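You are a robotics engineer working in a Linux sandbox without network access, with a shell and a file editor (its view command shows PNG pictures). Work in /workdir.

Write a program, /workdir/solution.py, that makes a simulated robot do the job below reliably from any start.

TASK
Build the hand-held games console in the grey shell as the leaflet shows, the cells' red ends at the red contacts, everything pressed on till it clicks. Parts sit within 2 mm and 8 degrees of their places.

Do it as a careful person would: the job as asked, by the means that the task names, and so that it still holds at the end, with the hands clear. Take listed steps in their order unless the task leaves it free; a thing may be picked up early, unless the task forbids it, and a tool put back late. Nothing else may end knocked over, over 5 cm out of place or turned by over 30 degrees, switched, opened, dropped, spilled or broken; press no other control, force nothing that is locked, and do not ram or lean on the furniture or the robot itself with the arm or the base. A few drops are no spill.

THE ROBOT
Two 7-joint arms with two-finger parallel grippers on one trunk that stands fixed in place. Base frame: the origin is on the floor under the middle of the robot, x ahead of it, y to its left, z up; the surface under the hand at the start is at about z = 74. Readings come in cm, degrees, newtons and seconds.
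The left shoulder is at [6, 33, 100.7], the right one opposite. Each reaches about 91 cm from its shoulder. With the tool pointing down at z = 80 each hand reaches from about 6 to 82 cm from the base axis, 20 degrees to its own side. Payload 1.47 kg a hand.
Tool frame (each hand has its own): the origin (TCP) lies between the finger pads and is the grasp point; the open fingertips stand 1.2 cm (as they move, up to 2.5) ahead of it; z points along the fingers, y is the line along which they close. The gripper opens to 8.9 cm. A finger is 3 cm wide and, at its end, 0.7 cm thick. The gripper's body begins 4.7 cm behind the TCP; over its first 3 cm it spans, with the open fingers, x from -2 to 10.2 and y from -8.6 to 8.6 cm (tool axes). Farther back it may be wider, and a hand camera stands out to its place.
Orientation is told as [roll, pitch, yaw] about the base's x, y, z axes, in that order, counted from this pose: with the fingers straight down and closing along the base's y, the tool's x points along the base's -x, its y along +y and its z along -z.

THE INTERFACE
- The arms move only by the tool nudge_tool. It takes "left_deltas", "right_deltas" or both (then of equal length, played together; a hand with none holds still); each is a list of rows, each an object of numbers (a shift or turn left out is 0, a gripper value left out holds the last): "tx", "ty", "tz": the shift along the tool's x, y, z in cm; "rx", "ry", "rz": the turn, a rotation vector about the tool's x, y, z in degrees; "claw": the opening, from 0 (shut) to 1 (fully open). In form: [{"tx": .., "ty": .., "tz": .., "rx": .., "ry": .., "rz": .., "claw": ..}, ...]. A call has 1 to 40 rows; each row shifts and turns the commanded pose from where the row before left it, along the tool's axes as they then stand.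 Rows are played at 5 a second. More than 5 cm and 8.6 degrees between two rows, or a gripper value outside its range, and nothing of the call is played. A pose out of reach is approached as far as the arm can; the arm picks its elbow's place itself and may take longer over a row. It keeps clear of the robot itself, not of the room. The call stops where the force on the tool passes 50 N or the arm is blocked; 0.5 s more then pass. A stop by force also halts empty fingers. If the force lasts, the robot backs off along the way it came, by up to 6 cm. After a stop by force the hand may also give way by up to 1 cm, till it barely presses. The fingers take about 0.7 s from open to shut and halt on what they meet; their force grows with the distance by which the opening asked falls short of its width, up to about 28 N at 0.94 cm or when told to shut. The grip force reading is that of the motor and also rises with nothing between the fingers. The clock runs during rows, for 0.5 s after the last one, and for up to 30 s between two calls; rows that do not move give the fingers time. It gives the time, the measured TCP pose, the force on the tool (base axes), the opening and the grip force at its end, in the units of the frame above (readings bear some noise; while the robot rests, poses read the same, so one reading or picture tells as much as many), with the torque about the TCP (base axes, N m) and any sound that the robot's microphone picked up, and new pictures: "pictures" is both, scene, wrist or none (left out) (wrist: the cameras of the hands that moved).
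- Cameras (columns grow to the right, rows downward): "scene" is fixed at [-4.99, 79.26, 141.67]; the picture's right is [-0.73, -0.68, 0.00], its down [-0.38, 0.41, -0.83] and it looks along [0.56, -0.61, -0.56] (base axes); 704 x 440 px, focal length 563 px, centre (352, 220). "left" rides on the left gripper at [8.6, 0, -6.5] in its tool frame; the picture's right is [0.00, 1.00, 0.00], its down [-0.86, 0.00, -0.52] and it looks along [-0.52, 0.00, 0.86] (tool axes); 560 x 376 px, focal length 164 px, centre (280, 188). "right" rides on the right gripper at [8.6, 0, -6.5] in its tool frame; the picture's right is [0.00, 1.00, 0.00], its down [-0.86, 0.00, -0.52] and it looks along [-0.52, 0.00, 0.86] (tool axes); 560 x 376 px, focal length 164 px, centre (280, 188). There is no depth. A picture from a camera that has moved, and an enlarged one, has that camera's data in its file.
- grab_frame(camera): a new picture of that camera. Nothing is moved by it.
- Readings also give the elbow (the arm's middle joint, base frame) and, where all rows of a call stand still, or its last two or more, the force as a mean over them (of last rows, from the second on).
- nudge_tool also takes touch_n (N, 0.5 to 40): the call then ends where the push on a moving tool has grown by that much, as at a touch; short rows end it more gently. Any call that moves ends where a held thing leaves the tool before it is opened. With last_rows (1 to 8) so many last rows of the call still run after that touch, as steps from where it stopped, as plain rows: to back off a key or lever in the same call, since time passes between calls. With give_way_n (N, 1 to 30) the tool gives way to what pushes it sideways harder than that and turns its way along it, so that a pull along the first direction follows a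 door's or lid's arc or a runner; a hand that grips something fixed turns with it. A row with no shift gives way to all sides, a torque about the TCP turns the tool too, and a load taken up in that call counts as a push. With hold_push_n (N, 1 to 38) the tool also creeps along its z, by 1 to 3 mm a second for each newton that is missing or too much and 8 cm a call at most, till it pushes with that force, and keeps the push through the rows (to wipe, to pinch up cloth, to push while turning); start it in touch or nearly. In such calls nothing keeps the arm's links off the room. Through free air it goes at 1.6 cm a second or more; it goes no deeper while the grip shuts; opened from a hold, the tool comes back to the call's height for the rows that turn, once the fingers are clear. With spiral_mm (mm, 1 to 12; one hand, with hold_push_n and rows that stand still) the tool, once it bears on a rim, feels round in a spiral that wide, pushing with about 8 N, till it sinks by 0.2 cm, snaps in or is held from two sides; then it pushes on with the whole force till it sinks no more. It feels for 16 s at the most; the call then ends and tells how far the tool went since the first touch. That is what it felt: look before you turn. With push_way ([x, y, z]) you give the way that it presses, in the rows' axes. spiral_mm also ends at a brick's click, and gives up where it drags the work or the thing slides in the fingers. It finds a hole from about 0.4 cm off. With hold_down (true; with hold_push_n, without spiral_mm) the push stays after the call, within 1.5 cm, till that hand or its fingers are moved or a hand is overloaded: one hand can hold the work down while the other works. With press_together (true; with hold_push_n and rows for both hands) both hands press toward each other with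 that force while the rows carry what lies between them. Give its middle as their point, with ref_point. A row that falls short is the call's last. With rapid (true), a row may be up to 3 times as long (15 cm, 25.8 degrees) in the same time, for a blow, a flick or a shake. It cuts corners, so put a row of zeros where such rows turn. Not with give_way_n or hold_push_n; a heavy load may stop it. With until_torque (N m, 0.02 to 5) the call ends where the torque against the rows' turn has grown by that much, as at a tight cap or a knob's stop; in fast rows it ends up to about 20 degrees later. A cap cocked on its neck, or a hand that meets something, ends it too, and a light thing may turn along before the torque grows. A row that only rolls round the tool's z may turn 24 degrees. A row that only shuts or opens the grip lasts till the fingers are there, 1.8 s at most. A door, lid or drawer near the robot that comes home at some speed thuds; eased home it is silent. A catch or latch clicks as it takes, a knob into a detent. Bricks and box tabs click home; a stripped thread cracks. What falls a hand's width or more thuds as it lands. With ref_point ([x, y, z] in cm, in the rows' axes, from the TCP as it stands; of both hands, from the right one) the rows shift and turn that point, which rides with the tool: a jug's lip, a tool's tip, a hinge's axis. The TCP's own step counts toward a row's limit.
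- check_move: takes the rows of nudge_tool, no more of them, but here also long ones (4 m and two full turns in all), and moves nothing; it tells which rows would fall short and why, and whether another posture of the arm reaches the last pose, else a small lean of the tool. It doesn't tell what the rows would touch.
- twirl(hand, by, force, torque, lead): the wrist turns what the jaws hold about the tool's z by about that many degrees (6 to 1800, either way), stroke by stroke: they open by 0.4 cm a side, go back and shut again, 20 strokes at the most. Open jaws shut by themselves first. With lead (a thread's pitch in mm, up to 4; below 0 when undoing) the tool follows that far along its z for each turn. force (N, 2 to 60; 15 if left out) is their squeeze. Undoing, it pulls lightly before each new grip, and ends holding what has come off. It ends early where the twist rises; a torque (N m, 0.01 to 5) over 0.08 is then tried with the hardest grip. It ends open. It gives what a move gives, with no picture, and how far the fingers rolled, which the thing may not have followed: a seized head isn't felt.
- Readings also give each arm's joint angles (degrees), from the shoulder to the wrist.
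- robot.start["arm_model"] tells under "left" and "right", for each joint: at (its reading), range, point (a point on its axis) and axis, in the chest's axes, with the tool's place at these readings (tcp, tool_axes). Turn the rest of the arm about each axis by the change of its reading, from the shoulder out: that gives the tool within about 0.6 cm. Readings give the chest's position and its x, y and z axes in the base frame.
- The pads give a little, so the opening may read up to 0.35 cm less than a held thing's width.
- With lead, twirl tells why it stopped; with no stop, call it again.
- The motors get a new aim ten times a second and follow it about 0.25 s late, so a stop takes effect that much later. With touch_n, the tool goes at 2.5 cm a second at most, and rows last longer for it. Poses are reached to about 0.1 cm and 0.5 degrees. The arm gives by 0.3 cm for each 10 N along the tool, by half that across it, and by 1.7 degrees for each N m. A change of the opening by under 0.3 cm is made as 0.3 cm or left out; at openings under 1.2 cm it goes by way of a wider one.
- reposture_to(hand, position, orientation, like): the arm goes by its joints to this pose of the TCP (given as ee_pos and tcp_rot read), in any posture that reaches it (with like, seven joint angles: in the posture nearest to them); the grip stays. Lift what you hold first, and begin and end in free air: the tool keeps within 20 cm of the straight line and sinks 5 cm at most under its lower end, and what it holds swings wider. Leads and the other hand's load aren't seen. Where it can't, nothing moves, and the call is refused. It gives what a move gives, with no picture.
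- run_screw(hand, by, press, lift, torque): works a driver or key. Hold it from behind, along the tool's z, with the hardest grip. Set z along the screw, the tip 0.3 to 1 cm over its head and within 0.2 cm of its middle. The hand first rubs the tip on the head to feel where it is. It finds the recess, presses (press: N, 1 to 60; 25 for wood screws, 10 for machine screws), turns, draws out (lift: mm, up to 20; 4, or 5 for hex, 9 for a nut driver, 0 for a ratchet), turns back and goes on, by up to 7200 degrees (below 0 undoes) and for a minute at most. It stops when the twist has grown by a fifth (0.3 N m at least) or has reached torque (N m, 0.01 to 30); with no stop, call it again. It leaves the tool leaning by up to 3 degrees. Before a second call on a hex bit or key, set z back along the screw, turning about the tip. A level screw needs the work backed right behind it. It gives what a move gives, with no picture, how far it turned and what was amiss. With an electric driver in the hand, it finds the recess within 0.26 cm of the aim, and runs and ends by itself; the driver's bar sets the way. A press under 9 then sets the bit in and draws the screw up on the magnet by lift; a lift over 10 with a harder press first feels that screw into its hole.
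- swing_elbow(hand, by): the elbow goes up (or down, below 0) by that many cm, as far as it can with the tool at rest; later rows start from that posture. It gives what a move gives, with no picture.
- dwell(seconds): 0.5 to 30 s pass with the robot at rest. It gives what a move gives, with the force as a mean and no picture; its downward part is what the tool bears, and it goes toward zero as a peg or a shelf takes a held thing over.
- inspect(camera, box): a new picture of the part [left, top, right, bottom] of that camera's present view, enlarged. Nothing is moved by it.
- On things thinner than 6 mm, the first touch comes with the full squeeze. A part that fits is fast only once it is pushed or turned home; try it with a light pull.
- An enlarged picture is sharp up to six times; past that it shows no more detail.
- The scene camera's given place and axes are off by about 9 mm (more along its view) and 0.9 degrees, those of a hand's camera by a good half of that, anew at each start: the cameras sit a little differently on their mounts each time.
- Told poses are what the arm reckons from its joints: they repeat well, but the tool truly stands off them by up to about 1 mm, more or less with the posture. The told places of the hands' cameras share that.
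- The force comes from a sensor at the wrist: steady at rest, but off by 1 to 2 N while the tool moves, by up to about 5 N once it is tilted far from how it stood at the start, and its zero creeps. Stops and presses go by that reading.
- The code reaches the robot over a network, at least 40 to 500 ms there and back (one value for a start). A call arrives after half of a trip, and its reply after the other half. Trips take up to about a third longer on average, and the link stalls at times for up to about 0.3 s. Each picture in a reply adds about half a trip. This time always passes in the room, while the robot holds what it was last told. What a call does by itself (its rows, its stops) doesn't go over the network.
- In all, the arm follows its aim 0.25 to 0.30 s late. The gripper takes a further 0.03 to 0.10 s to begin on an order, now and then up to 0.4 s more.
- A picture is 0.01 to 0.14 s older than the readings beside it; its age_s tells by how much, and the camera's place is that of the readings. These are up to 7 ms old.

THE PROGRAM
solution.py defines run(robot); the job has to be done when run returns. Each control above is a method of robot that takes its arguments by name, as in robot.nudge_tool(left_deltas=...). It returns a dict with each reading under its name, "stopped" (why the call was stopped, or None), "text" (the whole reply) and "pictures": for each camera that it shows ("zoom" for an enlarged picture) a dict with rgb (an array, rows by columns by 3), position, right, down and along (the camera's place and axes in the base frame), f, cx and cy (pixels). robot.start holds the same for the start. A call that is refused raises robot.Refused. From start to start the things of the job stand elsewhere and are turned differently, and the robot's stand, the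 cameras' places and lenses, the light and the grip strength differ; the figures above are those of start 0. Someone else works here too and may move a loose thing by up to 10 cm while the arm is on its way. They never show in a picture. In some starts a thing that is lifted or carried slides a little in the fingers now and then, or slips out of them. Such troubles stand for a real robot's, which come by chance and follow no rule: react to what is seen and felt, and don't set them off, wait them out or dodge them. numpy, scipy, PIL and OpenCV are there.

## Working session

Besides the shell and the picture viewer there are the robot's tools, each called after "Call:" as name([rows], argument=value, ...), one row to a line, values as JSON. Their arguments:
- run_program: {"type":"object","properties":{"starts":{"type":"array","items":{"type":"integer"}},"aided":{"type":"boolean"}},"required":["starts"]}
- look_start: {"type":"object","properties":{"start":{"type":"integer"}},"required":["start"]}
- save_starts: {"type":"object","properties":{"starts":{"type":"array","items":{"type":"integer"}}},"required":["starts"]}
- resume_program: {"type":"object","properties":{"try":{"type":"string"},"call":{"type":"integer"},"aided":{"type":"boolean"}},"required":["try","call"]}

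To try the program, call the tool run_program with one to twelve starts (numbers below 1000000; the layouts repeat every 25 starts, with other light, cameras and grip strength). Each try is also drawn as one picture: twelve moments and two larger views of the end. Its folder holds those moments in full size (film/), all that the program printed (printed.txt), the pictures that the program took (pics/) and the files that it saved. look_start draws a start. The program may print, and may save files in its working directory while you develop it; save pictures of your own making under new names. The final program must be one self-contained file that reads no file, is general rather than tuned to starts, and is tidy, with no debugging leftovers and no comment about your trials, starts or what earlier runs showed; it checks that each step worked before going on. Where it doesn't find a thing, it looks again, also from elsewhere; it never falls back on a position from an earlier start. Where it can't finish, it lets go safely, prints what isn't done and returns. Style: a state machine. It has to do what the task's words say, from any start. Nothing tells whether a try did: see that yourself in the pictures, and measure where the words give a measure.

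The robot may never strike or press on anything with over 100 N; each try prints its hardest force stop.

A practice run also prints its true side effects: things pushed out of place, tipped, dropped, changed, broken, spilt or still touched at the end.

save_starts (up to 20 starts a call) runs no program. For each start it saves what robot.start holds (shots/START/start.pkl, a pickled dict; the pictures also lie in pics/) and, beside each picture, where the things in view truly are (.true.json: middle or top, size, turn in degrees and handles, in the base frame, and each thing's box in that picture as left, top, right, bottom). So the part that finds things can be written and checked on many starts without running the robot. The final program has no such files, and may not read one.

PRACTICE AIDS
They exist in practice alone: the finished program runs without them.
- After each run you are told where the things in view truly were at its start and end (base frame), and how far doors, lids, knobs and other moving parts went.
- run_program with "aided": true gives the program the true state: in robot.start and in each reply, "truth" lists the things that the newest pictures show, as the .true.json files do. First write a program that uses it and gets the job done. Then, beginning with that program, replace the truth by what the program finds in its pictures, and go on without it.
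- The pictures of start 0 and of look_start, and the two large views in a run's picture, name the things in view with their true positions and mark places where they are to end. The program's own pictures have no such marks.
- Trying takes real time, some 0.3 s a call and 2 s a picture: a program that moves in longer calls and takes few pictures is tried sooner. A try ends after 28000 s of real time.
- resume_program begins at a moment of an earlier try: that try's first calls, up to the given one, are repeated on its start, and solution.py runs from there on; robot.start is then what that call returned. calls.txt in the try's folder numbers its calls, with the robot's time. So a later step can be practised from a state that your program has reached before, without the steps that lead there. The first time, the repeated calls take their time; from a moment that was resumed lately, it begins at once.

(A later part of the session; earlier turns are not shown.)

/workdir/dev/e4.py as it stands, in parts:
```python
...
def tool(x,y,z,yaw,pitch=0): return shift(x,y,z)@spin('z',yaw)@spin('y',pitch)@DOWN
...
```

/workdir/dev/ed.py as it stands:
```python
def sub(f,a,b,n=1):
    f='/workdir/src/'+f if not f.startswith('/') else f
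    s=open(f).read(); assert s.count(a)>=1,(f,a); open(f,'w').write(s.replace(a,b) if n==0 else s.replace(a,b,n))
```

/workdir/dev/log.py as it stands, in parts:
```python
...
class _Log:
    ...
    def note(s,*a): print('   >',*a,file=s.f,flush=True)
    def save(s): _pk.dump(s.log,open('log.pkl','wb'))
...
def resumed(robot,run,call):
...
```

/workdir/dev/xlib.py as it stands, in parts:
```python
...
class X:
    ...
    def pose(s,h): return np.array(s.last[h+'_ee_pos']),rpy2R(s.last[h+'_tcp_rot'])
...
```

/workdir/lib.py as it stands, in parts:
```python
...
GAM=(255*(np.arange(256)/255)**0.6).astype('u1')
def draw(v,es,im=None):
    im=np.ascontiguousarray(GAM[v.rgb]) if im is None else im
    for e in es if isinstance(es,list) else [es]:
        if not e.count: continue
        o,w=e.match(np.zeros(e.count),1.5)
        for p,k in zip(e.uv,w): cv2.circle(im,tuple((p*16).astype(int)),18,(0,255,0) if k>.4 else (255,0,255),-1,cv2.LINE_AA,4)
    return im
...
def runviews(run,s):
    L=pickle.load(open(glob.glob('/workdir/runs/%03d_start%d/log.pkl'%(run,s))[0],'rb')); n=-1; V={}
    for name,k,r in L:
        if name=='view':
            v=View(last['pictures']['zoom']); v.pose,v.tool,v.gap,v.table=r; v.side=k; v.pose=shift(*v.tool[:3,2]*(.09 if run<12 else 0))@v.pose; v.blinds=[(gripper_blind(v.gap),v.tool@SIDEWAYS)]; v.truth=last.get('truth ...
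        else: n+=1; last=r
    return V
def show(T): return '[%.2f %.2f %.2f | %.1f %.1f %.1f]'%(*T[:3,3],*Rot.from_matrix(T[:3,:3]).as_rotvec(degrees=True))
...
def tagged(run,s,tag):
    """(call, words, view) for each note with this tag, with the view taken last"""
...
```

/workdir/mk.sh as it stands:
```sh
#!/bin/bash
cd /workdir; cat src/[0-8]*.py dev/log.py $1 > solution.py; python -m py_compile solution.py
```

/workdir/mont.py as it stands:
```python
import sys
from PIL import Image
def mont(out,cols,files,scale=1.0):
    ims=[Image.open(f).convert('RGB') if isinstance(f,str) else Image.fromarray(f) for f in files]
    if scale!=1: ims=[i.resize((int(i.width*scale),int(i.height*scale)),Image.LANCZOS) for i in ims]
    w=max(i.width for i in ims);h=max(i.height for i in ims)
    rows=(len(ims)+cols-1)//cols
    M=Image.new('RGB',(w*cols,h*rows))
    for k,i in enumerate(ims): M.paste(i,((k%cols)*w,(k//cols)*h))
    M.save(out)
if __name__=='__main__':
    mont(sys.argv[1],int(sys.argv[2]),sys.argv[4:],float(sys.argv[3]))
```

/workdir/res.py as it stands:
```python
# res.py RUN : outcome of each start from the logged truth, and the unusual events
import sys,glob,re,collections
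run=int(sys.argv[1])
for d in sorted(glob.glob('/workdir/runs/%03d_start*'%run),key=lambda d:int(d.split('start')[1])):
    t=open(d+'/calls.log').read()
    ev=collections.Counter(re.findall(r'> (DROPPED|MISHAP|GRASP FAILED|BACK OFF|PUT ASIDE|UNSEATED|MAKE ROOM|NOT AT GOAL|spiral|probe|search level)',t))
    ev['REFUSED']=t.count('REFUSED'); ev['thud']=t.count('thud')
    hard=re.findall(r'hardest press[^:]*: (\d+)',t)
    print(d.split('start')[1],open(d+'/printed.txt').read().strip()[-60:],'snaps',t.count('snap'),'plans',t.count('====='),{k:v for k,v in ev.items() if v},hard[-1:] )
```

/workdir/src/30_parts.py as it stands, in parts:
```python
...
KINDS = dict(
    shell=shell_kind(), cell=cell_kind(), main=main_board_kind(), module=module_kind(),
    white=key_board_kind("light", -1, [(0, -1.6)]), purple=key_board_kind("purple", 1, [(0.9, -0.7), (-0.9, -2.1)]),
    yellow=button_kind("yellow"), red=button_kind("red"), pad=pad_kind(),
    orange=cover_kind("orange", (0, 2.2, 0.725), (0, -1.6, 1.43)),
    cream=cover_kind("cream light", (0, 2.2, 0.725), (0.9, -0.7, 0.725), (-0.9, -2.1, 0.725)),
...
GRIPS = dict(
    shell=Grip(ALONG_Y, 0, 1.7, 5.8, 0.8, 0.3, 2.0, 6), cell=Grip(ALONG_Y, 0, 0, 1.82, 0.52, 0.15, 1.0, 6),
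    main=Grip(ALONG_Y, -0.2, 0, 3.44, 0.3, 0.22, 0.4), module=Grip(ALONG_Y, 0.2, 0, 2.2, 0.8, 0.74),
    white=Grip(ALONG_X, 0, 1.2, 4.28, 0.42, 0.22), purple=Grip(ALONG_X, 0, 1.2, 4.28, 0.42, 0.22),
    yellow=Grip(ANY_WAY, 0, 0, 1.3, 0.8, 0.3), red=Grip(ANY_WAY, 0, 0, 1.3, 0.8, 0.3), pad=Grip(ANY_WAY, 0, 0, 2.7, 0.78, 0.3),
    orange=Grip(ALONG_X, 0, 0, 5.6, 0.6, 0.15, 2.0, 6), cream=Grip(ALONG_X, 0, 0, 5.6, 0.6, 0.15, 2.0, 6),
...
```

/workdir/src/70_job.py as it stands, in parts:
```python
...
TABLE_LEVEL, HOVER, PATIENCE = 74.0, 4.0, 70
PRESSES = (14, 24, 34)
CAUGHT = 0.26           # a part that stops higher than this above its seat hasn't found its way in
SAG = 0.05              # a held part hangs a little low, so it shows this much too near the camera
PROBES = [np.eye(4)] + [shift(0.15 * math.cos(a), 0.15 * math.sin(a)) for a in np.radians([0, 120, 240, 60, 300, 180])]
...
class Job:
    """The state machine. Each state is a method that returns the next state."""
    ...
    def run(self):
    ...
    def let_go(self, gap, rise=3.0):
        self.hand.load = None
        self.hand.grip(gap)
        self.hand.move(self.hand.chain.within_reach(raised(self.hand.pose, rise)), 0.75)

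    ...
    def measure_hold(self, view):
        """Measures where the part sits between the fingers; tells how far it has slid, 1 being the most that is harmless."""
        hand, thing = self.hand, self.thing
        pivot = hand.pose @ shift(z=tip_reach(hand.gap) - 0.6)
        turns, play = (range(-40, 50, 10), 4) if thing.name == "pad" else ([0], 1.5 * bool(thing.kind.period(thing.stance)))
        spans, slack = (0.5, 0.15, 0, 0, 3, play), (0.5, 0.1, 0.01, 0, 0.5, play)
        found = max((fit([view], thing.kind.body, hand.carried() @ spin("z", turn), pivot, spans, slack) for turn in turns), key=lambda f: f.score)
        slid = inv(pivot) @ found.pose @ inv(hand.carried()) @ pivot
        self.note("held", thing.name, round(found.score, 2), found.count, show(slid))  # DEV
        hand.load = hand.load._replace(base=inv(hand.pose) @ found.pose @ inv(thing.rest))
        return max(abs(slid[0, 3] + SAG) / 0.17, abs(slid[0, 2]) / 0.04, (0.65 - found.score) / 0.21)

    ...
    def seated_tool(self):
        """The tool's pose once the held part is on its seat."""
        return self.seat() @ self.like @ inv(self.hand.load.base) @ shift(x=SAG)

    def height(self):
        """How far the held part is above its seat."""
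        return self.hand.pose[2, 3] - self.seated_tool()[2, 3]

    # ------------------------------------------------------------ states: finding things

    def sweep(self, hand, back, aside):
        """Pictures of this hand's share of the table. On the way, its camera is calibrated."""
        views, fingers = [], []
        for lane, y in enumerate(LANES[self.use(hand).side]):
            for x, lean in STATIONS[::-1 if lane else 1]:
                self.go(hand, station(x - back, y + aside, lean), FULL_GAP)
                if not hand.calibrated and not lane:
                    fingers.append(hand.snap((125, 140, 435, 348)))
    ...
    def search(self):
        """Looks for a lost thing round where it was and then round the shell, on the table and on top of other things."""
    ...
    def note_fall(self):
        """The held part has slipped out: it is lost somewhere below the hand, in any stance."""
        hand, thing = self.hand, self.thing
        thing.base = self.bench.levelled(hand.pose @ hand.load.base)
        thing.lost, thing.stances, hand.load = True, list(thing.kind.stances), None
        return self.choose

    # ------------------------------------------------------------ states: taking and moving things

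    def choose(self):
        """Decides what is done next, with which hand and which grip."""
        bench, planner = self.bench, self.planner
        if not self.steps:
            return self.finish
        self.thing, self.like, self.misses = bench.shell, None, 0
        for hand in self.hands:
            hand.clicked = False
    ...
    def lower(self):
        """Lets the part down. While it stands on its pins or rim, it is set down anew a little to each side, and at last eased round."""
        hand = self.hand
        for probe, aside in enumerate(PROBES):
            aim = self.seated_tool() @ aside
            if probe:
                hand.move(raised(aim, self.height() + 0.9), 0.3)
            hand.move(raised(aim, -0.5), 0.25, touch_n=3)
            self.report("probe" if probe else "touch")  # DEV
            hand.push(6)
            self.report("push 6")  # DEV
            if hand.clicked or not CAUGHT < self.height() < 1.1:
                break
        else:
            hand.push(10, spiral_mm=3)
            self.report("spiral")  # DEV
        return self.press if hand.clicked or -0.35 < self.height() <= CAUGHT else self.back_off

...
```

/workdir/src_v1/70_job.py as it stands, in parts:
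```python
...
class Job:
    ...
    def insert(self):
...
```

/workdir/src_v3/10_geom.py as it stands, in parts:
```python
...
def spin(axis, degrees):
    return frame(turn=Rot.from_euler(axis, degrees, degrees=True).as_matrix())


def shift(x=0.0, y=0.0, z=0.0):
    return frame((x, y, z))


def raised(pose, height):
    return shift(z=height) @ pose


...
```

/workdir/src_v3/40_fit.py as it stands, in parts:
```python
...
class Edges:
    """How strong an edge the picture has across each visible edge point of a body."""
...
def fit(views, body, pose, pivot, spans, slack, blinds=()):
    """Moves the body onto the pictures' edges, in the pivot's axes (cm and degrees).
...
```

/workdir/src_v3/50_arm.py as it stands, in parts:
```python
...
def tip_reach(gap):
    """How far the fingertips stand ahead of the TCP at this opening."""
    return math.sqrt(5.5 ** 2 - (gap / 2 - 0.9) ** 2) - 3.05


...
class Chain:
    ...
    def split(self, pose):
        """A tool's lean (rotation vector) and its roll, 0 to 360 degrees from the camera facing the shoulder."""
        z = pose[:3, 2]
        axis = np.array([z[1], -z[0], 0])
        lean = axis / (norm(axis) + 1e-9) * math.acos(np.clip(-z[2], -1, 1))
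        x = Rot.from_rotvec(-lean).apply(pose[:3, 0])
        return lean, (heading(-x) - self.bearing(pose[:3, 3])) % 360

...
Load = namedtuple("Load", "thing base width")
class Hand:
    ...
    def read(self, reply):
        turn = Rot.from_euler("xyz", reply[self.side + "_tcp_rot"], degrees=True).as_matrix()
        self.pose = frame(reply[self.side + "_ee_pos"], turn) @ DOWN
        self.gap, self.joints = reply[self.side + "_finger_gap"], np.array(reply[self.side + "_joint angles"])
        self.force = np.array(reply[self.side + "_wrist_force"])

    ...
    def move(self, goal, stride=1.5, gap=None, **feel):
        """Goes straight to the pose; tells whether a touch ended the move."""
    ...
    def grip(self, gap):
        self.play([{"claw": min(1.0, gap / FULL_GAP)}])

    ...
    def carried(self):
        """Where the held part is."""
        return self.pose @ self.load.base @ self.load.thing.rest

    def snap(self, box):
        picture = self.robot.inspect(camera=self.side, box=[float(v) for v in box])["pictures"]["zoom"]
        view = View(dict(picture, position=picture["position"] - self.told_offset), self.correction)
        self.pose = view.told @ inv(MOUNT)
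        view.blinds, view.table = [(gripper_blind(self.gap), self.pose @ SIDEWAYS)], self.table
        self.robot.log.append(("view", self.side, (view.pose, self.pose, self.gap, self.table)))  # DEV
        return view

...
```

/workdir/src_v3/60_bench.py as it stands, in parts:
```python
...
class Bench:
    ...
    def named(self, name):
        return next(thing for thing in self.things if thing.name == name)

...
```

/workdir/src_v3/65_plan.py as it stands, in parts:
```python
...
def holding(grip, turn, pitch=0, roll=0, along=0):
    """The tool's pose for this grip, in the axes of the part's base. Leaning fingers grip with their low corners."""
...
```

```bash
cd /workdir && cat > dev/t_mod.py <<'E'
import sys; sys.path.insert(0,'/workdir')
from lib import *
kind=KINDS['module']; ims=[]
H=[x for x in tagged(23,67,'held') if x[1][0]=='module']
for n,w,h in H[:6]:
    best=None
    for turn in (0,180):
        P=h.tool@inv(holding(GRIPS['module'],turn)); pivot=h.tool@shift(z=tip_reach(h.gap)-0.6)
        f=fit([h],kind.body,P,pivot,(0.15,0.1,0,0,1,1.5),(0.5,0.1,0.01,0,0.5,1.5))
        print(n,w,turn,round(f.score,2),show(inv(pivot)@f.pose@inv(P)@pivot))
        if best is None or f.score>best.score: best=f
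    ims.append(draw(h,Edges(h,kind.body,best.pose,0.1)))
mont('v/a.png',3,ims,1.0)
E
python dev/t_mod.py; awk '/===== computer/{p=1} /===== white/{p=0} p' runs/023_start67/calls.log | grep -E "^   > (touch|push|set down|probe|reloc|held)" | cut -c1-160
```

```text
135 ['module', '0.61', '144', '[-0.21', '0.01', '-0.00', '|', '0.0', '0.5', '0.1]'] 0 0.47 [-0.12 0.08 -0.00 | -0.0 -0.2 1.9]
135 ['module', '0.61', '144', '[-0.21', '0.01', '-0.00', '|', '0.0', '0.5', '0.1]'] 180 0.72 [-0.10 0.00 -0.00 | -0.0 -0.6 0.1]
137 ['module', '0.7', '147', '[0.12', '-0.00', '-0.00', '|', '-0.0', '-1.1', '0.0]'] 0 0.44 [0.08 0.08 -0.00 | -0.0 0.2 1.7]
137 ['module', '0.7', '147', '[0.12', '-0.00', '-0.00', '|', '-0.0', '-1.1', '0.0]'] 180 0.72 [-0.09 0.01 -0.00 | -0.0 -0.6 0.3]
152 ['module', '0.42', '159', '[-0.43', '0.13', '-0.00', '|', '0.0', '-1.0', '0.2]'] 0 0.47 [-0.05 0.00 -0.00 | 0.0 -0.3 -0.7]
152 ['module', '0.42', '159', '[-0.43', '0.13', '-0.00', '|', '0.0', '-1.0', '0.2]'] 180 0.72 [0.10 -0.01 -0.01 | -0.0 -1.1 -0.4]
167 ['module', '0.48', '152', '[-0.44', '0.13', '-0.00', '|', '0.0', '-1.5', '0.1]'] 0 0.53 [-0.07 0.01 -0.00 | 0.0 -0.1 -0.8]
167 ['module', '0.48', '152', '[-0.44', '0.13', '-0.00', '|', '0.0', '-1.5', '0.1]'] 180 0.73 [0.07 -0.00 -0.00 | -0.0 -0.8 -0.4]
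182 ['module', '0.57', '162', '[-0.47', '-0.05', '-0.00', '|', '0.0', '-1.3', '-0.5]'] 0 0.48 [-0.06 0.07 -0.00 | -0.0 -0.1 0.8]
182 ['module', '0.57', '162', '[-0.47', '-0.05', '-0.00', '|', '0.0', '-1.3', '-0.5]'] 180 0.72 [0.10 -0.00 -0.01 | -0.0 -1.0 0.1]
197 ['module', '0.56', '141', '[-0.47', '-0.04', '-0.00', '|', '0.0', '-0.8', '-0.1]'] 0 0.48 [-0.10 0.01 -0.00 | 0.0 -0.1 0.1]
197 ['module', '0.56', '141', '[-0.47', '-0.04', '-0.00', '|', '0.0', '-0.8', '-0.1]'] 180 0.73 [0.03 -0.01 -0.00 | -0.0 -0.6 0.1]
   > relocate module [('u', 0.89, 0.85), ('u', 0.71, 0.69), ('u', 0.89, 0.85), ('u', 0.89, 0.85)] [-0.02 0.11 0.00 | -0.0 0.0 -0.2]
   > held module 0.61 144 [-0.21 0.01 -0.00 | 0.0 0.5 0.1]
   > held module 0.7 147 [0.12 -0.00 -0.00 | -0.0 -1.1 0.0]
   > set down at 0.04815529790629114
   > relocate module [('u', 0.85, 0.65), ('u', 0.71, 0.63), ('u', 0.85, 0.65), ('u', 0.85, 0.65)] [-0.08 -0.04 0.00 | -0.0 0.0 0.7]
   > held module 0.42 159 [-0.43 0.13 -0.00 | 0.0 -1.0 0.2]
   > set down at 0.0028040042886061656
   > relocate module [('u', 0.69, 0.54), ('u', 0.59, 0.47), ('u', 0.83, 0.69), ('u', 0.83, 0.69)] [0.51 0.12 0.00 | -0.0 0.0 0.8]
   > held module 0.48 152 [-0.44 0.13 -0.00 | 0.0 -1.5 0.1]
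   > set down at 0.044056621713934874
   > relocate module [('u', 0.75, 0.55), ('u', 0.68, 0.55), ('u', 0.84, 0.71), ('u', 0.84, 0.71)] [0.49 0.10 0.00 | -0.0 0.0 0.7]
   > held module 0.57 162 [-0.47 -0.05 -0.00 | 0.0 -1.3 -0.5]
   > set down at 0.034073582423602033
   > relocate module [('u', 0.69, 0.54), ('u', 0.62, 0.48), ('u', 0.85, 0.7), ('u', 0.85, 0.7)] [0.52 -0.11 0.00 | -0.0 0.0 0.0]
   > held module 0.56 141 [-0.47 -0.04 -0.00 | 0.0 -0.8 -0.1]
   > set down at 0.02996973086119681
   > relocate module [('u', 0.71, 0.56), ('u', 0.66, 0.55), ('u', 0.87, 0.75), ('u', 0.87, 0.75)] [0.49 -0.10 0.00 | -0.0 0.0 -0.2]
   > held module 0.58 124 [-0.52 0.02 -0.00 | 0.0 -0.7 -0.2]
   > held module 0.76 150 [0.50 -0.02 -0.00 | -0.0 -0.1 0.2]
   > touch [0.07 0.04 0.17 | 0.1 -0.2 -0.1]
   > push 6 [0.10 -0.02 0.14 | 0.0 -0.2 -0.1]
   > push 14 [0.14 -0.06 0.08 | 0.0 -0.2 -0.1]
   > push 24 [0.27 -0.18 -0.02 | -0.1 -0.2 -0.2]
   > push 2 [0.15 0.01 0.00 | -0.1 -0.2 -0.1]
```

View /workdir/v/a.png

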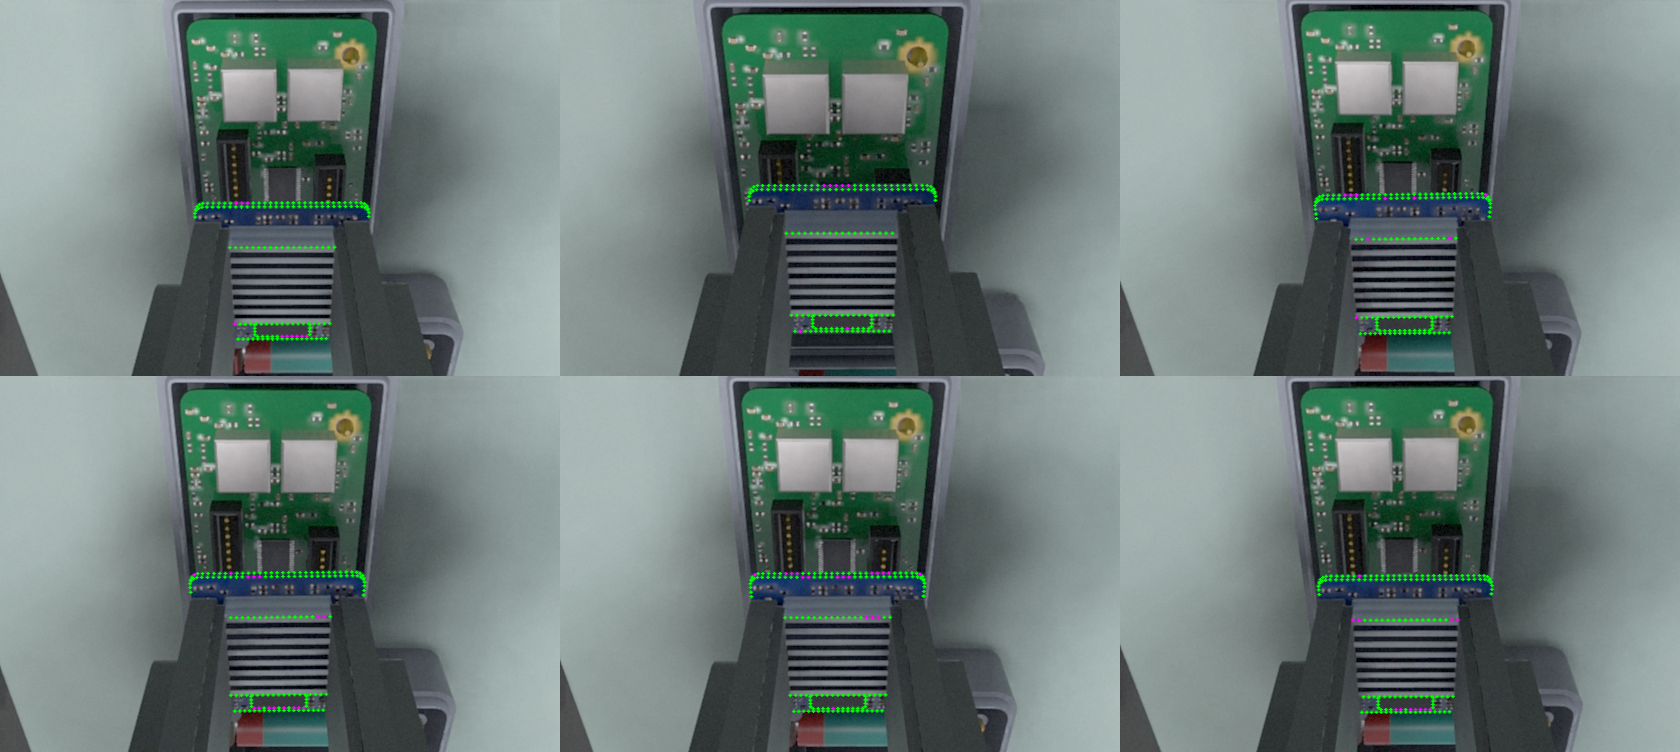

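```bash
cd /workdir && python - <<'E'
import sys; sys.path.insert(0,'dev')
from ed import sub
sub('70_job.py','''        spans, slack = (0.5, 0.15, 0, 0, 3, play), (0.5, 0.1, 0.01, 0, 0.5, play)
        found = max((fit([view], thing.kind.body, hand.carried() @ spin("z", turn), pivot, spans, slack) for turn in turns), key=lambda f: f.score)
''','''        fits = [fit([view], thing.kind.body, hand.carried() @ spin("z", turn), pivot, (*spans, play), (0.5, 0.1, 0.01, 0, 0.5, play))
                for turn in turns for spans in ((0.15, 0.1, 0, 0, 1), (0.5, 0.15, 0, 0, 3))]
        found = max(fits, key=lambda f: f.score)
''')
E
cat > dev/caught.py <<'E'
import sys,glob,re,collections,numpy as np
R=collections.defaultdict(list); I=collections.defaultdict(list)
for d in sorted(sum([glob.glob('runs/%03d_*'%int(a)) for a in sys.argv[1:]],[])):
    seq=[]
    for l in open(d+'/calls.log'):
        w=l.split()
        if l.startswith('   > ====='): title=w[3] if w[2] in('left','right') else w[2]; seq=[]
        if l.startswith('   > touch'): seq=[]
        if l.startswith('   > push 6'): seq.append(float(l[l.index('[')+1:].split()[2]))
        if l.startswith('   > push 2 ') and seq and title!='cell':
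            z=float(l[l.index('[')+1:].split()[2]); I[title].append(seq[-1]); R[title]+=[round(s-z,2) for s in seq[:-1]]
            if abs(z)>0.1: print(d[5:],title,'end',z,seq)
        if 'BACK OFF' in l: print(d[5:],title,'back off',seq)
for k in I: print(k,'in: %.2f..%.2f'%(min(I[k]),max(I[k])),'n',len(I[k]),'caught (over end height):',sorted(R[k])[:8],len(R[k]))
E
python dev/caught.py 20 21 22 23
```

```text
020_start12 main end 0.19 [0.23]
020_start13 white end 0.18 [0.43]
020_start14 screen end -0.46 [0.14]
020_start15 direction back off [0.55]
020_start15 direction back off [0.52]
020_start15 direction back off [0.54]
020_start15 direction back off [0.53]
021_start16 direction back off [0.61, 0.6, 0.61, 0.6, 0.6, 0.59, 0.56]
021_start16 direction back off [0.6, 0.59, 0.6, 0.61, 0.59, 0.59, 0.59]
022_start37 white end 0.19 [0.39, 0.43, 0.36, 0.34, 0.31, 0.75, 0.22]
022_start38 computer end 0.17 [0.28, 0.28, 0.28, 0.15]
022_start38 white end 0.19 [0.15]
022_start38 direction back off [0.59, 0.58, 0.58, 0.54, 0.57, 0.52, 0.59]
022_start38 direction back off [0.49, 0.6, 0.57, 0.55, 0.59, 0.52, 0.58]
022_start50 computer back off [0.34, 0.34, 0.32, 0.34, 0.32, 0.31, 0.3]
022_start50 computer back off [0.3, 0.32, 0.31, 0.31, 0.3, 0.32, 0.32]
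022_start52 screen end -0.35 [0.13]
022_start53 main end 0.21 [0.21]
023_start55 screen end -0.34 [0.11]
023_start58 screen end -0.41 [0.15]
023_start79 cream back off [0.32, 0.34, 0.35, 0.34, 0.35, 0.32, 0.3]
023_start79 cream back off [0.3, 0.29, 0.3, 0.28, 0.3, 0.28, 0.29]
main in: -0.02..0.23 n 28 caught (over end height): [0.49, 0.5] 2
computer in: 0.09..0.16 n 28 caught (over end height): [0.11, 0.11, 0.11, 0.48, 0.5] 5
white in: -0.01..0.43 n 28 caught (over end height): [0.12, 0.15, 0.17, 0.2, 0.24, 0.45, 0.56] 7
purple in: -0.05..0.08 n 28 caught (over end height): [] 0
yellow in: -0.02..0.13 n 28 caught (over end height): [] 0
red in: -0.02..0.13 n 28 caught (over end height): [] 0
direction in: 0.07..0.53 n 28 caught (over end height): [0.48, 0.49, 0.49, 0.49, 0.49, 0.5, 0.5, 0.5] 46
orange in: 0.08..0.16 n 28 caught (over end height): [] 0
cream in: 0.09..0.17 n 28 caught (over end height): [] 0
screen in: 0.09..0.18 n 28 caught (over end height): [] 0
thumb in: 0.07..0.15 n 56 caught (over end height): [] 0
```

```bash
cd /workdir && python - <<'E'
import sys; sys.path.insert(0,'dev')
from ed import sub
sub('70_job.py','''CAUGHT = 0.26           # a part that stops higher than this above its seat hasn't found its way in
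''','')
sub('70_job.py','''    # ------------------------------------------------------------ states: finding things
''','''    def caught(self):
        """Whether the held part stops too high to have found its way in. One that has to click is still pressed from a little higher."""
        return self.height() > (0.4 if self.steps[0].clicks else 0.26)

    # ------------------------------------------------------------ states: finding things
''')
sub('70_job.py','if hand.clicked or not CAUGHT < self.height() < 1.1:','if hand.clicked or not self.caught() or self.height() > 1.1:')
sub('70_job.py','return self.press if hand.clicked or -0.35 < self.height() <= CAUGHT else self.back_off','return self.back_off if not hand.clicked and (self.caught() or self.height() < -0.35) else self.press')
E
grep -n CAUGHT src/*; for p in "65 purple" "65 pad" "76 cell" "57 pad" "63 cell"; do set -- $p; echo "== $p"; grep -B3 -A1 "DROPPED $2" runs/023_start$1/calls.log | cut -c1-175; done
```

```text
== 65 purple
   > shell 0.46 684 [0.01 -0.01 0.00 | 0.0 0.0 0.2]
#176 t279.2 nudge  r n3 [30.41, -4.76, 79.76] [0.1, 0.3, -179.9] F[0.2, 0.4, 0.0] g4.28/28 J3 -11 J7 50  rt2.4
#177 t280.1 nudge {'touch_n': 3} r n5 [30.45, -4.67, 79.96] [0.0, 0.4, -179.9] F[-1.2, -0.2, 3.5] g1.40/28 J3 -10 J7 50 stopped in row 1 (right hand): the held thing left the 
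   > DROPPED purple
   > choose at 177
== 65 pad
   > weight pad 0.4
#331 t538.3 nudge  l n3 [73.85, 12.53, 81.06] [0.1, 0.0, 88.9] F[-0.7, 0.8, -0.9] g2.69/28 J3 -2 J7 -75  rt1.9
#332 t540.9 repos  l n0 [39.4, 7.04, 86.84] [-0.3, 0.6, 135.8] F[-0.6, 0.6, -0.4] g0.00/23 J3 1 J7 -6 heard: thud | stopped (left hand): the held thing left the tool; the comm
   > DROPPED pad
   > choose at 332
== 76 cell
   > weight cell 0.7
#72 t121.2 nudge  l n2 [55.7, 25.74, 80.92] [0.1, 0.3, 162.1] F[-0.2, 0.1, 0.1] g1.80/28 J3 1 J7 -9  rt1.1
#73 t122.8 repos  l n0 [44.27, 1.78, 81.74] [0.3, -0.2, 166.8] F[-4.9, -5.8, 0.5] g0.00/22 J3 2 J7 26 stopped (left hand): the held thing left the tool; the commanded pose is 
   > DROPPED cell
   > choose at 73
--
#85 t154.6 nudge {'touch_n': 6} r n6 [47.95, 7.7, 76.89] [-0.4, -0.3, -175.0] F[0.0, 0.1, 0.7] g3.28/0 J3 -9 J7 33  rt2.0
#86 t155.6 nudge  r n1 [47.96, 7.61, 76.94] [-0.4, -0.3, -175.0] F[-0.3, 0.6, 1.2] g1.80/28 J3 -9 J7 33  rt1.7
#87 t156.8 nudge  r n3 [47.96, 7.59, 78.47] [-0.3, -0.3, -175.0] F[0.4, 0.1, 0.4] g0.93/2 J3 -10 J7 34  rt2.9
   > DROPPED cell
   > choose at 87
== 57 pad
   > weight pad 0.4
#289 t439.1 nudge  l n3 [75.75, 46.66, 81.15] [-0.1, 0.1, -61.3] F[0.1, 0.2, -0.8] g2.68/28 J3 -3 J7 107  rt1.9
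#290 t440.4 repos  l n0 [74.54, 35.14, 81.8] [-0.8, -0.1, -66.4] F[-1.5, -0.5, -1.1] g0.00/16 J3 -3 J7 110 stopped (left hand): the held thing left the tool; the commanded pos
   > DROPPED pad
   > choose at 290
== 63 cell
   > weight cell 0.7
#74 t124.9 nudge  l n2 [53.46, 31.66, 80.77] [-0.2, -0.1, -171.7] F[0.1, -0.2, -0.4] g1.81/28 J3 -1 J7 10  rt1.9
#75 t127.0 repos  l n0 [54.16, 18.66, 81.44] [-0.1, -0.3, -135.1] F[-0.2, -2.9, 0.6] g0.00/24 J3 -2 J7 60 stopped (left hand): the held thing left the tool; the commanded pose
   > DROPPED cell
   > choose at 75
```

```bash
cd /workdir && sed -n '/^#177 /,/^#197 /p' runs/023_start65/calls.log | cut -c1-190
```

```text
#177 t280.1 nudge {'touch_n': 3} r n5 [30.45, -4.67, 79.96] [0.0, 0.4, -179.9] F[-1.2, -0.2, 3.5] g1.40/28 J3 -10 J7 50 stopped in row 1 (right hand): the held thing left the tool; the comma
   > DROPPED purple
   > choose at 177
#178 t281.4 nudge  r n3 [30.42, -4.77, 83.25] [0.1, 0.4, -179.9] F[-0.1, 0.5, -0.4] g0.48/26 J3 -10 J7 51  rt2.2
#179 t283.5 repos  r n0 [43.99, -32.0, 97.05] [0.1, 0.1, -179.9] F[0.0, 0.5, -0.3] g0.48/26 J3 -12 J7 5  rt3.2
#180 t285.9 repos  l n0 [21.27, -1.36, 88.97] [-0.1, 9.9, 121.7] F[-0.6, 0.5, -0.5] g4.88/0 J3 2 J7 10  rt3.5
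#181 t287.2 nudge  l n1 [21.28, -1.36, 88.97] [-0.1, 9.9, 121.7] F[-0.4, 0.4, -0.5] g8.88/0 J3 2 J7 9  rt1.6
#182 t287.2 inspe {'camera': 'left'} rt0.9
#183 t288.6 repos  l n0 [29.86, 3.94, 89.0] [0.1, 9.9, 121.7] F[-0.7, 0.1, -0.3] g8.88/0 J3 0 J7 -10  rt1.8
#184 t288.6 inspe {'camera': 'left'} rt0.8
   > search level purple True upright [29.25 -4.68 74.00 | 0.0 0.0 -89.8]
   > search purple True upright [29.25 -4.68 74.00 | 0.0 0.0 -89.8]
#185 t291.1 repos  l n0 [20.84, 6.1, 88.98] [0.1, 10.1, 128.5] F[-0.6, 0.4, -0.4] g8.88/0 J3 1 J7 12  rt3.7
#186 t291.1 inspe {'camera': 'left'} rt1.3
#187 t292.6 repos  l n0 [28.74, 12.26, 88.97] [0.1, 9.9, 128.3] F[-0.8, 0.1, -0.4] g8.88/0 J3 0 J7 -13  rt1.8
#188 t292.6 inspe {'camera': 'left'} rt0.8
   > search level purple True upright [29.25 -4.68 74.00 | 0.0 0.0 -89.8]
   > search purple True upright [29.25 -4.68 74.00 | 0.0 0.0 -89.8]
#189 t296.2 repos  l n0 [42.01, 48.08, 97.03] [0.1, 0.1, 180.0] F[-0.1, 0.2, -0.4] g8.88/0 J3 -1 J7 -23  rt4.2
#190 t298.2 repos  r n0 [42.02, -20.11, 97.05] [0.0, 0.1, -179.9] F[-0.1, 0.2, -0.2] g0.48/27 J3 -10 J7 22  rt2.4
#191 t300.4 nudge  r n1 [41.95, -20.02, 97.04] [0.1, 0.1, -179.9] F[-0.1, 0.3, -0.1] g8.88/0 J3 -10 J7 23 heard: thud rt2.0
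#192 t300.4 inspe {'camera': 'right'} rt1.0
#193 t301.7 repos  r n0 [53.05, -20.04, 95.96] [-0.1, 9.6, 179.8] F[0.0, 0.8, 0.0] g8.88/0 J3 -12 J7 19  rt1.3
#194 t301.7 inspe {'camera': 'right'} rt0.8
#195 t303.1 repos  r n0 [66.03, -20.02, 94.42] [0.1, 25.8, 179.8] F[-0.2, 0.2, 0.1] g8.88/0 J3 -13 J7 19  rt1.3
#196 t303.1 inspe {'camera': 'right'} rt0.8
#197 t305.6 repos  r n0 [44.03, -31.96, 96.98] [-0.1, 0.0, 179.8] F[0.3, 0.6, 0.1] g8.88/0 J3 -12 J7 5  rt2.5
```

```bash
cd /workdir && cat > dev/pinched.py <<'E'
import glob,re
n=0
for d in sorted(glob.glob('runs/01[1-9]_*')+glob.glob('runs/02*')):
    try: L=open(d+'/calls.log').read().split('\n')
    except: continue
    if d[5:8] in ('014','016'): continue
    for i,l in enumerate(L):
        if 'DROPPED' in l:
            prev=next(x for x in L[i::-1] if re.search(r' [lr] n\d',x)); side=re.search(r' ([lr]) n\d',prev)[1]
            nxt=[re.search(r'g(\d\.\d+/\d+)',x)[1] for x in L[i:] if re.search(r' %s n\d'%side,x)][:2]
            z=re.search(r'n\d+ \[.*?, .*?, (.*?)\]',prev)[1]; n+=1
            print(d[5:],l.split()[-1],prev.split()[2],'z',z,re.search(r'g(\d\.\d+/\d+)',prev)[1],nxt)
print(n,len(glob.glob('runs/01[1-3579]_*')+glob.glob('runs/02*')))
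E
python dev/pinched.py; python - <<'E'
import sys; sys.path.insert(0,'/workdir')
from lib import *
V=runviews(23,65); ks=[k for k in V if 172<k<200]; print(ks)
mont('v/a.png',3,[GAM[V[k].rgb] for k in ks[:2]+[k for k in ks if k in(192,)]],1.0)
E
grep "purple" runs/023_start65/calls.log | cut -c1-150
```

```text
013_start1 cell nudge z 80.46 2.51/0 ['2.51/0', '2.51/0']
013_start1 cell nudge z 80.84 2.51/0 ['2.51/0', '2.51/0']
013_start1 main nudge z 80.62 4.13/0 ['4.13/0', '4.13/0']
013_start1 module nudge z 81.42 2.89/0 ['2.89/0', '2.89/0']
013_start10 cell nudge z 80.86 2.52/0 ['2.52/0', '2.52/0']
013_start10 cell nudge z 80.88 2.52/0 ['2.52/0', '2.52/0']
013_start3 cell nudge z 80.5 2.52/0 ['2.52/0', '2.52/0']
013_start3 cell nudge z 82.18 2.52/0 ['2.52/0', '8.89/0']
013_start3 main nudge z 80.28 4.10/0 ['4.10/0', '4.10/0']
013_start3 module nudge z 81.36 2.88/0 ['2.88/0', '2.88/0']
013_start7 cell nudge z 82.18 2.52/0 ['2.52/0', '8.87/0']
013_start7 cell nudge z 80.85 2.52/0 ['2.52/0', '2.52/0']
013_start7 main nudge z 80.22 4.08/0 ['4.08/0', '4.08/0']
013_start7 module nudge z 81.33 2.89/0 ['2.89/0', '2.89/0']
013_start7 white nudge z 81.67 5.00/0 ['5.00/0', '5.00/0']
017_start27 cell nudge z 80.82 0.00/20 ['0.00/20', '0.00/20']
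017_start31 main nudge z 79.42 0.00/23 ['0.00/23', '0.00/23']
017_start35 cell repos z 82.06 0.00/22 ['0.00/22', '8.89/0']
017_start35 cap repos z 81.23 0.00/21 ['0.00/22', '0.00/21']
020_start13 yellow nudge z 82.68 0.00/23 ['0.00/23', '8.88/0']
021_start40 pad repos z 87.76 0.00/23 ['0.00/23', '8.89/0']
022_start38 red repos z 80.47 0.00/23 ['0.00/23', '0.00/23']
022_start50 yellow repos z 80.34 0.00/22 ['0.00/23', '0.00/23']
023_start57 pad repos z 81.8 0.00/16 ['0.00/16', '0.00/16']
023_start63 cell repos z 81.44 0.00/24 ['0.00/23', '0.00/22']
023_start65 purple nudge z 79.96 1.40/28 ['0.48/26', '0.48/26']
023_start65 pad repos z 86.84 0.00/23 ['0.00/23', '8.88/0']
023_start76 cell repos z 81.74 0.00/22 ['0.00/23', '0.00/23']
023_start76 cell nudge z 78.47 0.93/2 ['0.00/23', '0.00/23']
29 61
[173, 175, 182, 184, 186, 188, 192, 194, 196, 199]
   > purple upright False [52.83 6.36 74.00 | 0.0 0.0 55.1]
   > ===== purple key board seat right 1.1
   > relocate purple [('u', 0.82, 0.79), ('u', 0.39, 0.36), ('u', 0.82, 0.79), ('u', 0.82, 0.79)] [-0.06 -0.02 -0.00 | 0.0 0.0 0.1]
   > weight purple 0.4
   > held purple 0.69 355 [-0.00 0.00 0.00 | -0.0 -0.5 -0.0]
   > held purple 0.69 355 [0.00 0.00 0.00 | 0.0 -0.0 -0.0]
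   > DROPPED purple
   > search level purple True upright [29.25 -4.68 74.00 | 0.0 0.0 -89.8]
   > search purple True upright [29.25 -4.68 74.00 | 0.0 0.0 -89.8]
   > search level purple True upright [29.25 -4.68 74.00 | 0.0 0.0 -89.8]
   > search purple True upright [29.25 -4.68 74.00 | 0.0 0.0 -89.8]
   > purple upright False [42.35 -20.73 74.00 | 0.0 -0.0 -84.3]
   > ===== purple key board seat right 0.5
   > relocate purple [('u', 0.78, 0.72), ('u', 0.36, 0.36), ('u', 0.78, 0.72), ('u', 0.78, 0.72)] [-0.03 0.05 -0.00 | 0.0 -0.0 -0.2]
   > weight purple 0.5
   > held purple 0.69 354 [-0.13 -0.00 0.00 | -0.0 -0.6 0.0]
   > held purple 0.68 355 [0.01 0.00 0.00 | 0.0 -0.0 -0.0]
```

```bash
cd /workdir && cat > dev/e_pinch.py <<'E'
def go(robot):
    from PIL import Image
    job=resumed(robot,'023_start65',177); h=job.hands[0]
    def shot(n): Image.fromarray(h.snap((170,150,390,298)).rgb).save('p%d.png'%n); print(n,h.gap,h.force,show(h.pose))
    shot(0); h.grip(0); shot(1); h.move(raised(h.pose,6),0.7); shot(2)
    Image.fromarray(robot.inspect(camera='scene',box=[430,150,560,231])['pictures']['zoom']['rgb']).save('p3.png')
E
./mk.sh dev/e_pinch.py; grep -n "^17[67]" runs/023_start65/calls.txt | cut -c1-200
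```

```text
176:176 279.2 s nudge_tool
177:177 280.1 s nudge_tool
```

Call:
resume_program(try="023_start65", call=177)

```text
start 65: the program ran to its end; ended at 287 s after 8 calls; force stops 0; side effects: hh keys right is still touched; picture: runs/024_start65/film.png
truly, at the start (base frame, cm): grey console shell middle [64.7, 13.1, 75.4], turned -87.0 degrees; green main board middle [82.1, 34.6, 74.4], turned -50.0 degrees; white key board middle [66.3, 47.3, 75.3], turned 127.0 degrees; purple key board middle [52.8, 6.4, 75.3], turned 55.0 degrees; teal lithium cell middle [63.7, 36.3, 75.3], turned -124.0 degrees; teal lithium cell middle [44.0, 37.4, 74.9], turned 147.0 degrees; blue computer module middle [39.1, 0.6, 74.7], turned 3.0 degrees; black direction pad middle [73.9, 12.7, 74.9], turned -151.0 degrees; red button middle [74.1, 5.3, 74.7], turned -33.0 degrees; yellow button middle [47.5, -12.7, 74.7], turned 145.0 degrees; orange grip cover middle [76.2, 50.7, 75.0], turned 169.0 degrees; cream grip cover middle [53.6, -4.6, 75.0], turned -9.0 degrees; black screen cover middle [68.8, -15.3, 75.0], turned -77.0 degrees; grey thumb cap middle [53.0, 36.2, 74.8], turned -14.0 degrees; grey thumb cap middle [46.9, 15.2, 74.8], turned -17.0 degrees; cream cell rest middle [62.4, 34.5, 74.5], turned -124.0 degrees
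truly, at the end (base frame, cm): grey console shell middle [29.1, 3.8, 75.4], turned -90.0 degrees; green main board middle [30.8, 3.8, 76.7], turned -90.0 degrees; white key board middle [29.0, 12.4, 77.6], turned -90.0 degrees; purple key board middle [29.1, -4.7, 83.4], turned -90.0 degrees; teal lithium cell middle [29.1, 12.3, 75.2], turned -89.0 degrees; teal lithium cell middle [29.2, -4.7, 75.2], turned -89.0 degrees; blue computer module middle [30.8, 3.8, 77.2], turned -90.0 degrees; black direction pad middle [73.9, 12.7, 74.9], turned -151.0 degrees; red button middle [74.2, 5.5, 74.7], turned 34.0 degrees; yellow button middle [47.5, -12.7, 74.7], turned 145.0 degrees; orange grip cover middle [76.2, 50.7, 75.0], turned 169.0 degrees; cream grip cover middle [53.6, -4.6, 75.0], turned -9.0 degrees; black screen cover middle [68.8, -15.3, 75.0], turned -77.0 degrees; grey thumb cap middle [53.0, 36.2, 74.8], turned -14.0 degrees; grey thumb cap middle [46.9, 15.2, 74.8], turned -17.0 degrees; cream cell rest middle [62.4, 34.5, 74.5], turned -124.0 degrees
0 1.4 [-0.9 -0.2  3.6] [30.52 -4.68 79.99 | 180.0 0.3 0.6]
1 1.36 [-1.  -0.6  4. ] [30.52 -4.68 80.00 | 180.0 0.4 0.6]
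2 0.48 [ 0.   0.5 -0.3] [30.51 -4.72 85.89 | 179.9 0.3 0.4]
```

```bash
cd /workdir && python mont.py v/a.png 3 1.0 runs/024_start65/p0.png runs/024_start65/p1.png runs/024_start65/p2.png
```

```text
(no output)
```

View /workdir/v/a.png

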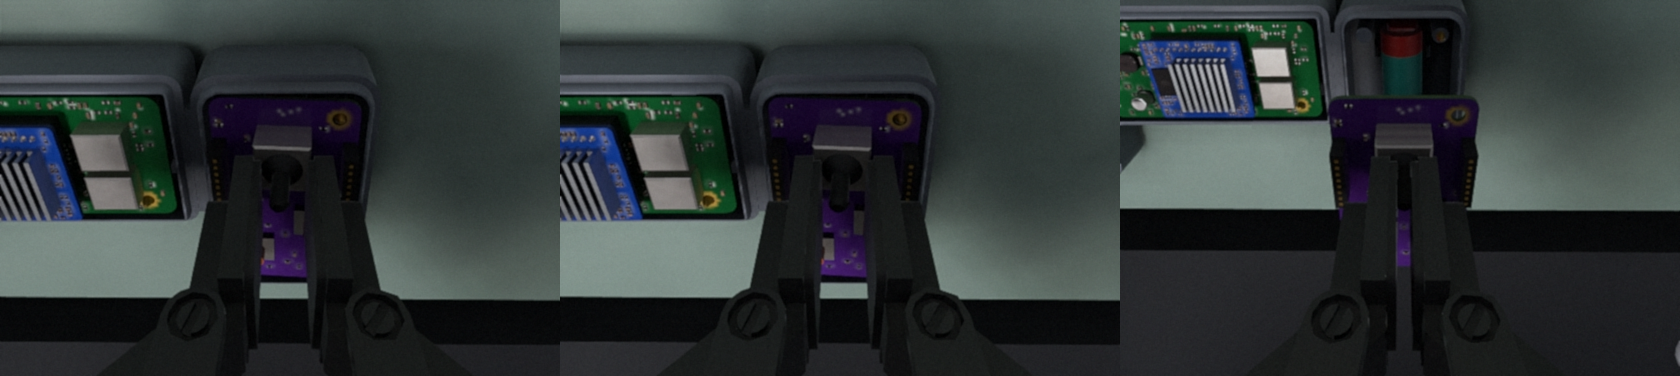

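```bash
cd /workdir && python - <<'E'
import sys; sys.path.insert(0,'dev')
from ed import sub
sub('70_job.py','''        thing.lost, thing.stances, hand.load = True, list(thing.kind.stances), None
        return self.choose
''','''        thing.lost, thing.stances, hand.load = True, list(thing.kind.stances), None
        hand.grip(0)
        return self.shed if hand.gap > 0.1 else self.choose

    def shed(self):
        """The closing fingers have caught the slipped part by some other place: it is let down where it is."""
        hand = self.hand
        self.note("SHED", hand.gap)  # DEV
        hand.move(raised(hand.pose, TABLE_LEVEL + tip_reach(0) + 0.3 - hand.pose[2, 3]), 0.25, touch_n=2)
        self.let_go(hand.gap + 0.8)
        return self.choose
''')
E
cat > dev/e_pinch.py <<'E'
def go(robot):
    job=resumed(robot,'023_start65',177); h=job.hand=job.hands[0]; job.thing=t=job.bench.named('purple')
    survey=Job.survey.__get__(job)
    def first():
        job.survey=survey; h.load=Load(t,inv(h.pose)@t.base,4.28); return job.note_fall
    job.survey=first; job.run()
E
./mk.sh dev/e_pinch.py
```

```text
(no output)
```

Call:
resume_program(try="023_start65", call=177)

```text
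start 65: the program ran to its end; ended at 723 s after 277 calls; force stops 0; side effects: none; picture: runs/025_start65/film.png
truly, at the start (base frame, cm): grey console shell middle [64.7, 13.1, 75.4], turned -87.0 degrees; green main board middle [82.1, 34.6, 74.4], turned -50.0 degrees; white key board middle [66.3, 47.3, 75.3], turned 127.0 degrees; purple key board middle [52.8, 6.4, 75.3], turned 55.0 degrees; teal lithium cell middle [63.7, 36.3, 75.3], turned -124.0 degrees; teal lithium cell middle [44.0, 37.4, 74.9], turned 147.0 degrees; blue computer module middle [39.1, 0.6, 74.7], turned 3.0 degrees; black direction pad middle [73.9, 12.7, 74.9], turned -151.0 degrees; red button middle [74.1, 5.3, 74.7], turned -33.0 degrees; yellow button middle [47.5, -12.7, 74.7], turned 145.0 degrees; orange grip cover middle [76.2, 50.7, 75.0], turned 169.0 degrees; cream grip cover middle [53.6, -4.6, 75.0], turned -9.0 degrees; black screen cover middle [68.8, -15.3, 75.0], turned -77.0 degrees; grey thumb cap middle [53.0, 36.2, 74.8], turned -14.0 degrees; grey thumb cap middle [46.9, 15.2, 74.8], turned -17.0 degrees; cream cell rest middle [62.4, 34.5, 74.5], turned -124.0 degrees
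truly, at the end (base frame, cm): grey console shell middle [29.3, 3.8, 75.4], turned -89.0 degrees; green main board middle [31.0, 3.8, 76.7], turned -89.0 degrees; white key board middle [29.3, 12.3, 77.6], turned -89.0 degrees; purple key board middle [29.4, -4.7, 77.6], turned -89.0 degrees; teal lithium cell middle [29.4, -4.7, 75.2], turned -89.0 degrees; blue computer module middle [31.0, 3.8, 77.2], turned -89.0 degrees; black direction pad middle [27.7, 12.3, 77.7], turned -179.0 degrees; red button middle [28.7, -5.6, 77.7], turned -13.0 degrees; yellow button middle [27.3, -3.8, 77.7], turned -6.0 degrees; orange grip cover middle [29.2, 12.3, 77.3], turned -89.0 degrees; cream grip cover middle [29.4, -4.7, 77.3], turned -90.0 degrees; black screen cover middle [31.0, 3.8, 77.3], turned -90.0 degrees; grey thumb cap middle [31.6, -4.6, 79.1], turned -73.0 degrees; grey thumb cap middle [31.5, 12.3, 79.1], turned -32.0 degrees; cream cell rest middle [62.4, 34.5, 74.5], turned -124.0 degrees; blue processor module middle [54.8, 77.0, 74.8], turned -97.0 degrees
The console is built.
```

```bash
cd /workdir && python res.py 25; sed -n '1,/===== yellow/p' runs/025_start65/calls.log | grep -E "^   >|^#1(7[89]|8[0-4]) |heard" | cut -c1-170
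```

```text
65 The console is built. snaps 8 plans 14 {'search level': 1, 'probe': 1} []
#178 t281.0 nudge  r n1 [30.45, -4.68, 79.98] [0.0, 0.4, -179.9] F[-0.8, -0.3, 3.6] g1.40/27 J3 -10 J7 50  rt1.4
#179 t281.9 nudge  l n1 [41.97, 47.98, 97.0] [0.0, 0.1, -179.8] F[-0.4, 0.4, -0.5] g4.88/0 J3 -3 J7 -22  rt1.5
#180 t282.7 nudge  r n1 [30.45, -4.68, 79.98] [0.0, 0.4, -179.8] F[-0.7, -0.4, 3.5] g1.36/28 J3 -11 J7 50  rt1.6
   > SHED 1.36
#181 t283.7 nudge {'touch_n': 2} r n14 [30.45, -4.67, 80.04] [0.1, 0.4, -179.8] F[-0.4, 0.5, 2.8] g0.48/26 J3 -10 J7 50 stopped in row 2 (right hand): the force on the to
#182 t284.7 nudge  r n1 [30.46, -4.7, 79.99] [0.1, 0.4, -179.9] F[0.4, 0.6, 0.5] g1.29/0 J3 -10 J7 50  rt2.1
#183 t286.2 nudge  r n4 [30.48, -4.72, 82.98] [0.1, 0.4, -179.9] F[0.1, 0.7, 0.0] g1.29/0 J3 -10 J7 51  rt2.0
   > choose at 183
#184 t287.1 nudge  r n1 [30.47, -4.69, 83.35] [0.1, 0.4, -179.9] F[0.2, 0.5, 0.1] g1.29/0 J3 -10 J7 51  rt0.9
   > search level purple True upright [29.25 -4.68 74.00 | 0.0 0.0 -89.8]
   > search purple False upright [29.25 -4.50 76.61 | -1.2 1.1 -89.6]
   > choose at 190
   > ===== purple key board stage right 0.4
   > relocate perched purple 0.63
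   > weight purple 0.4
   > set down at 0.395212116896559
   > choose at 205
   > ===== purple key board seat right 0.5
   > relocate purple [('u', 0.79, 0.73), ('u', 0.37, 0.37), ('u', 0.79, 0.73), ('u', 0.79, 0.73)] [0.01 -0.07 -0.00 | 0.0 -0.0 0.4]
   > weight purple 0.6
   > held purple 0.69 352 [-0.06 0.00 0.00 | -0.0 -0.5 0.1]
   > shell 0.51 797 [-0.23 -0.05 0.00 | 0.0 0.0 -0.6]
   > held purple 0.69 352 [0.00 0.00 0.00 | -0.0 -0.0 -0.0]
   > shell 0.48 680 [0.00 -0.02 0.00 | 0.0 0.0 0.0]
   > touch [-0.01 0.01 0.03 | -0.1 0.1 0.2]
   > push 6 [-0.04 0.01 -0.01 | -0.5 0.1 0.3]
   > push 14 [-0.12 0.05 -0.00 | -0.4 0.1 0.3]
   > push 2 [-0.03 -0.02 0.03 | -0.2 0.1 0.2]
   > after 0.58 438 [0.01 0.07 0.00 | -0.0 -0.0 0.6]
   > choose at 224
   > ===== yellow button stage right 0.2
```

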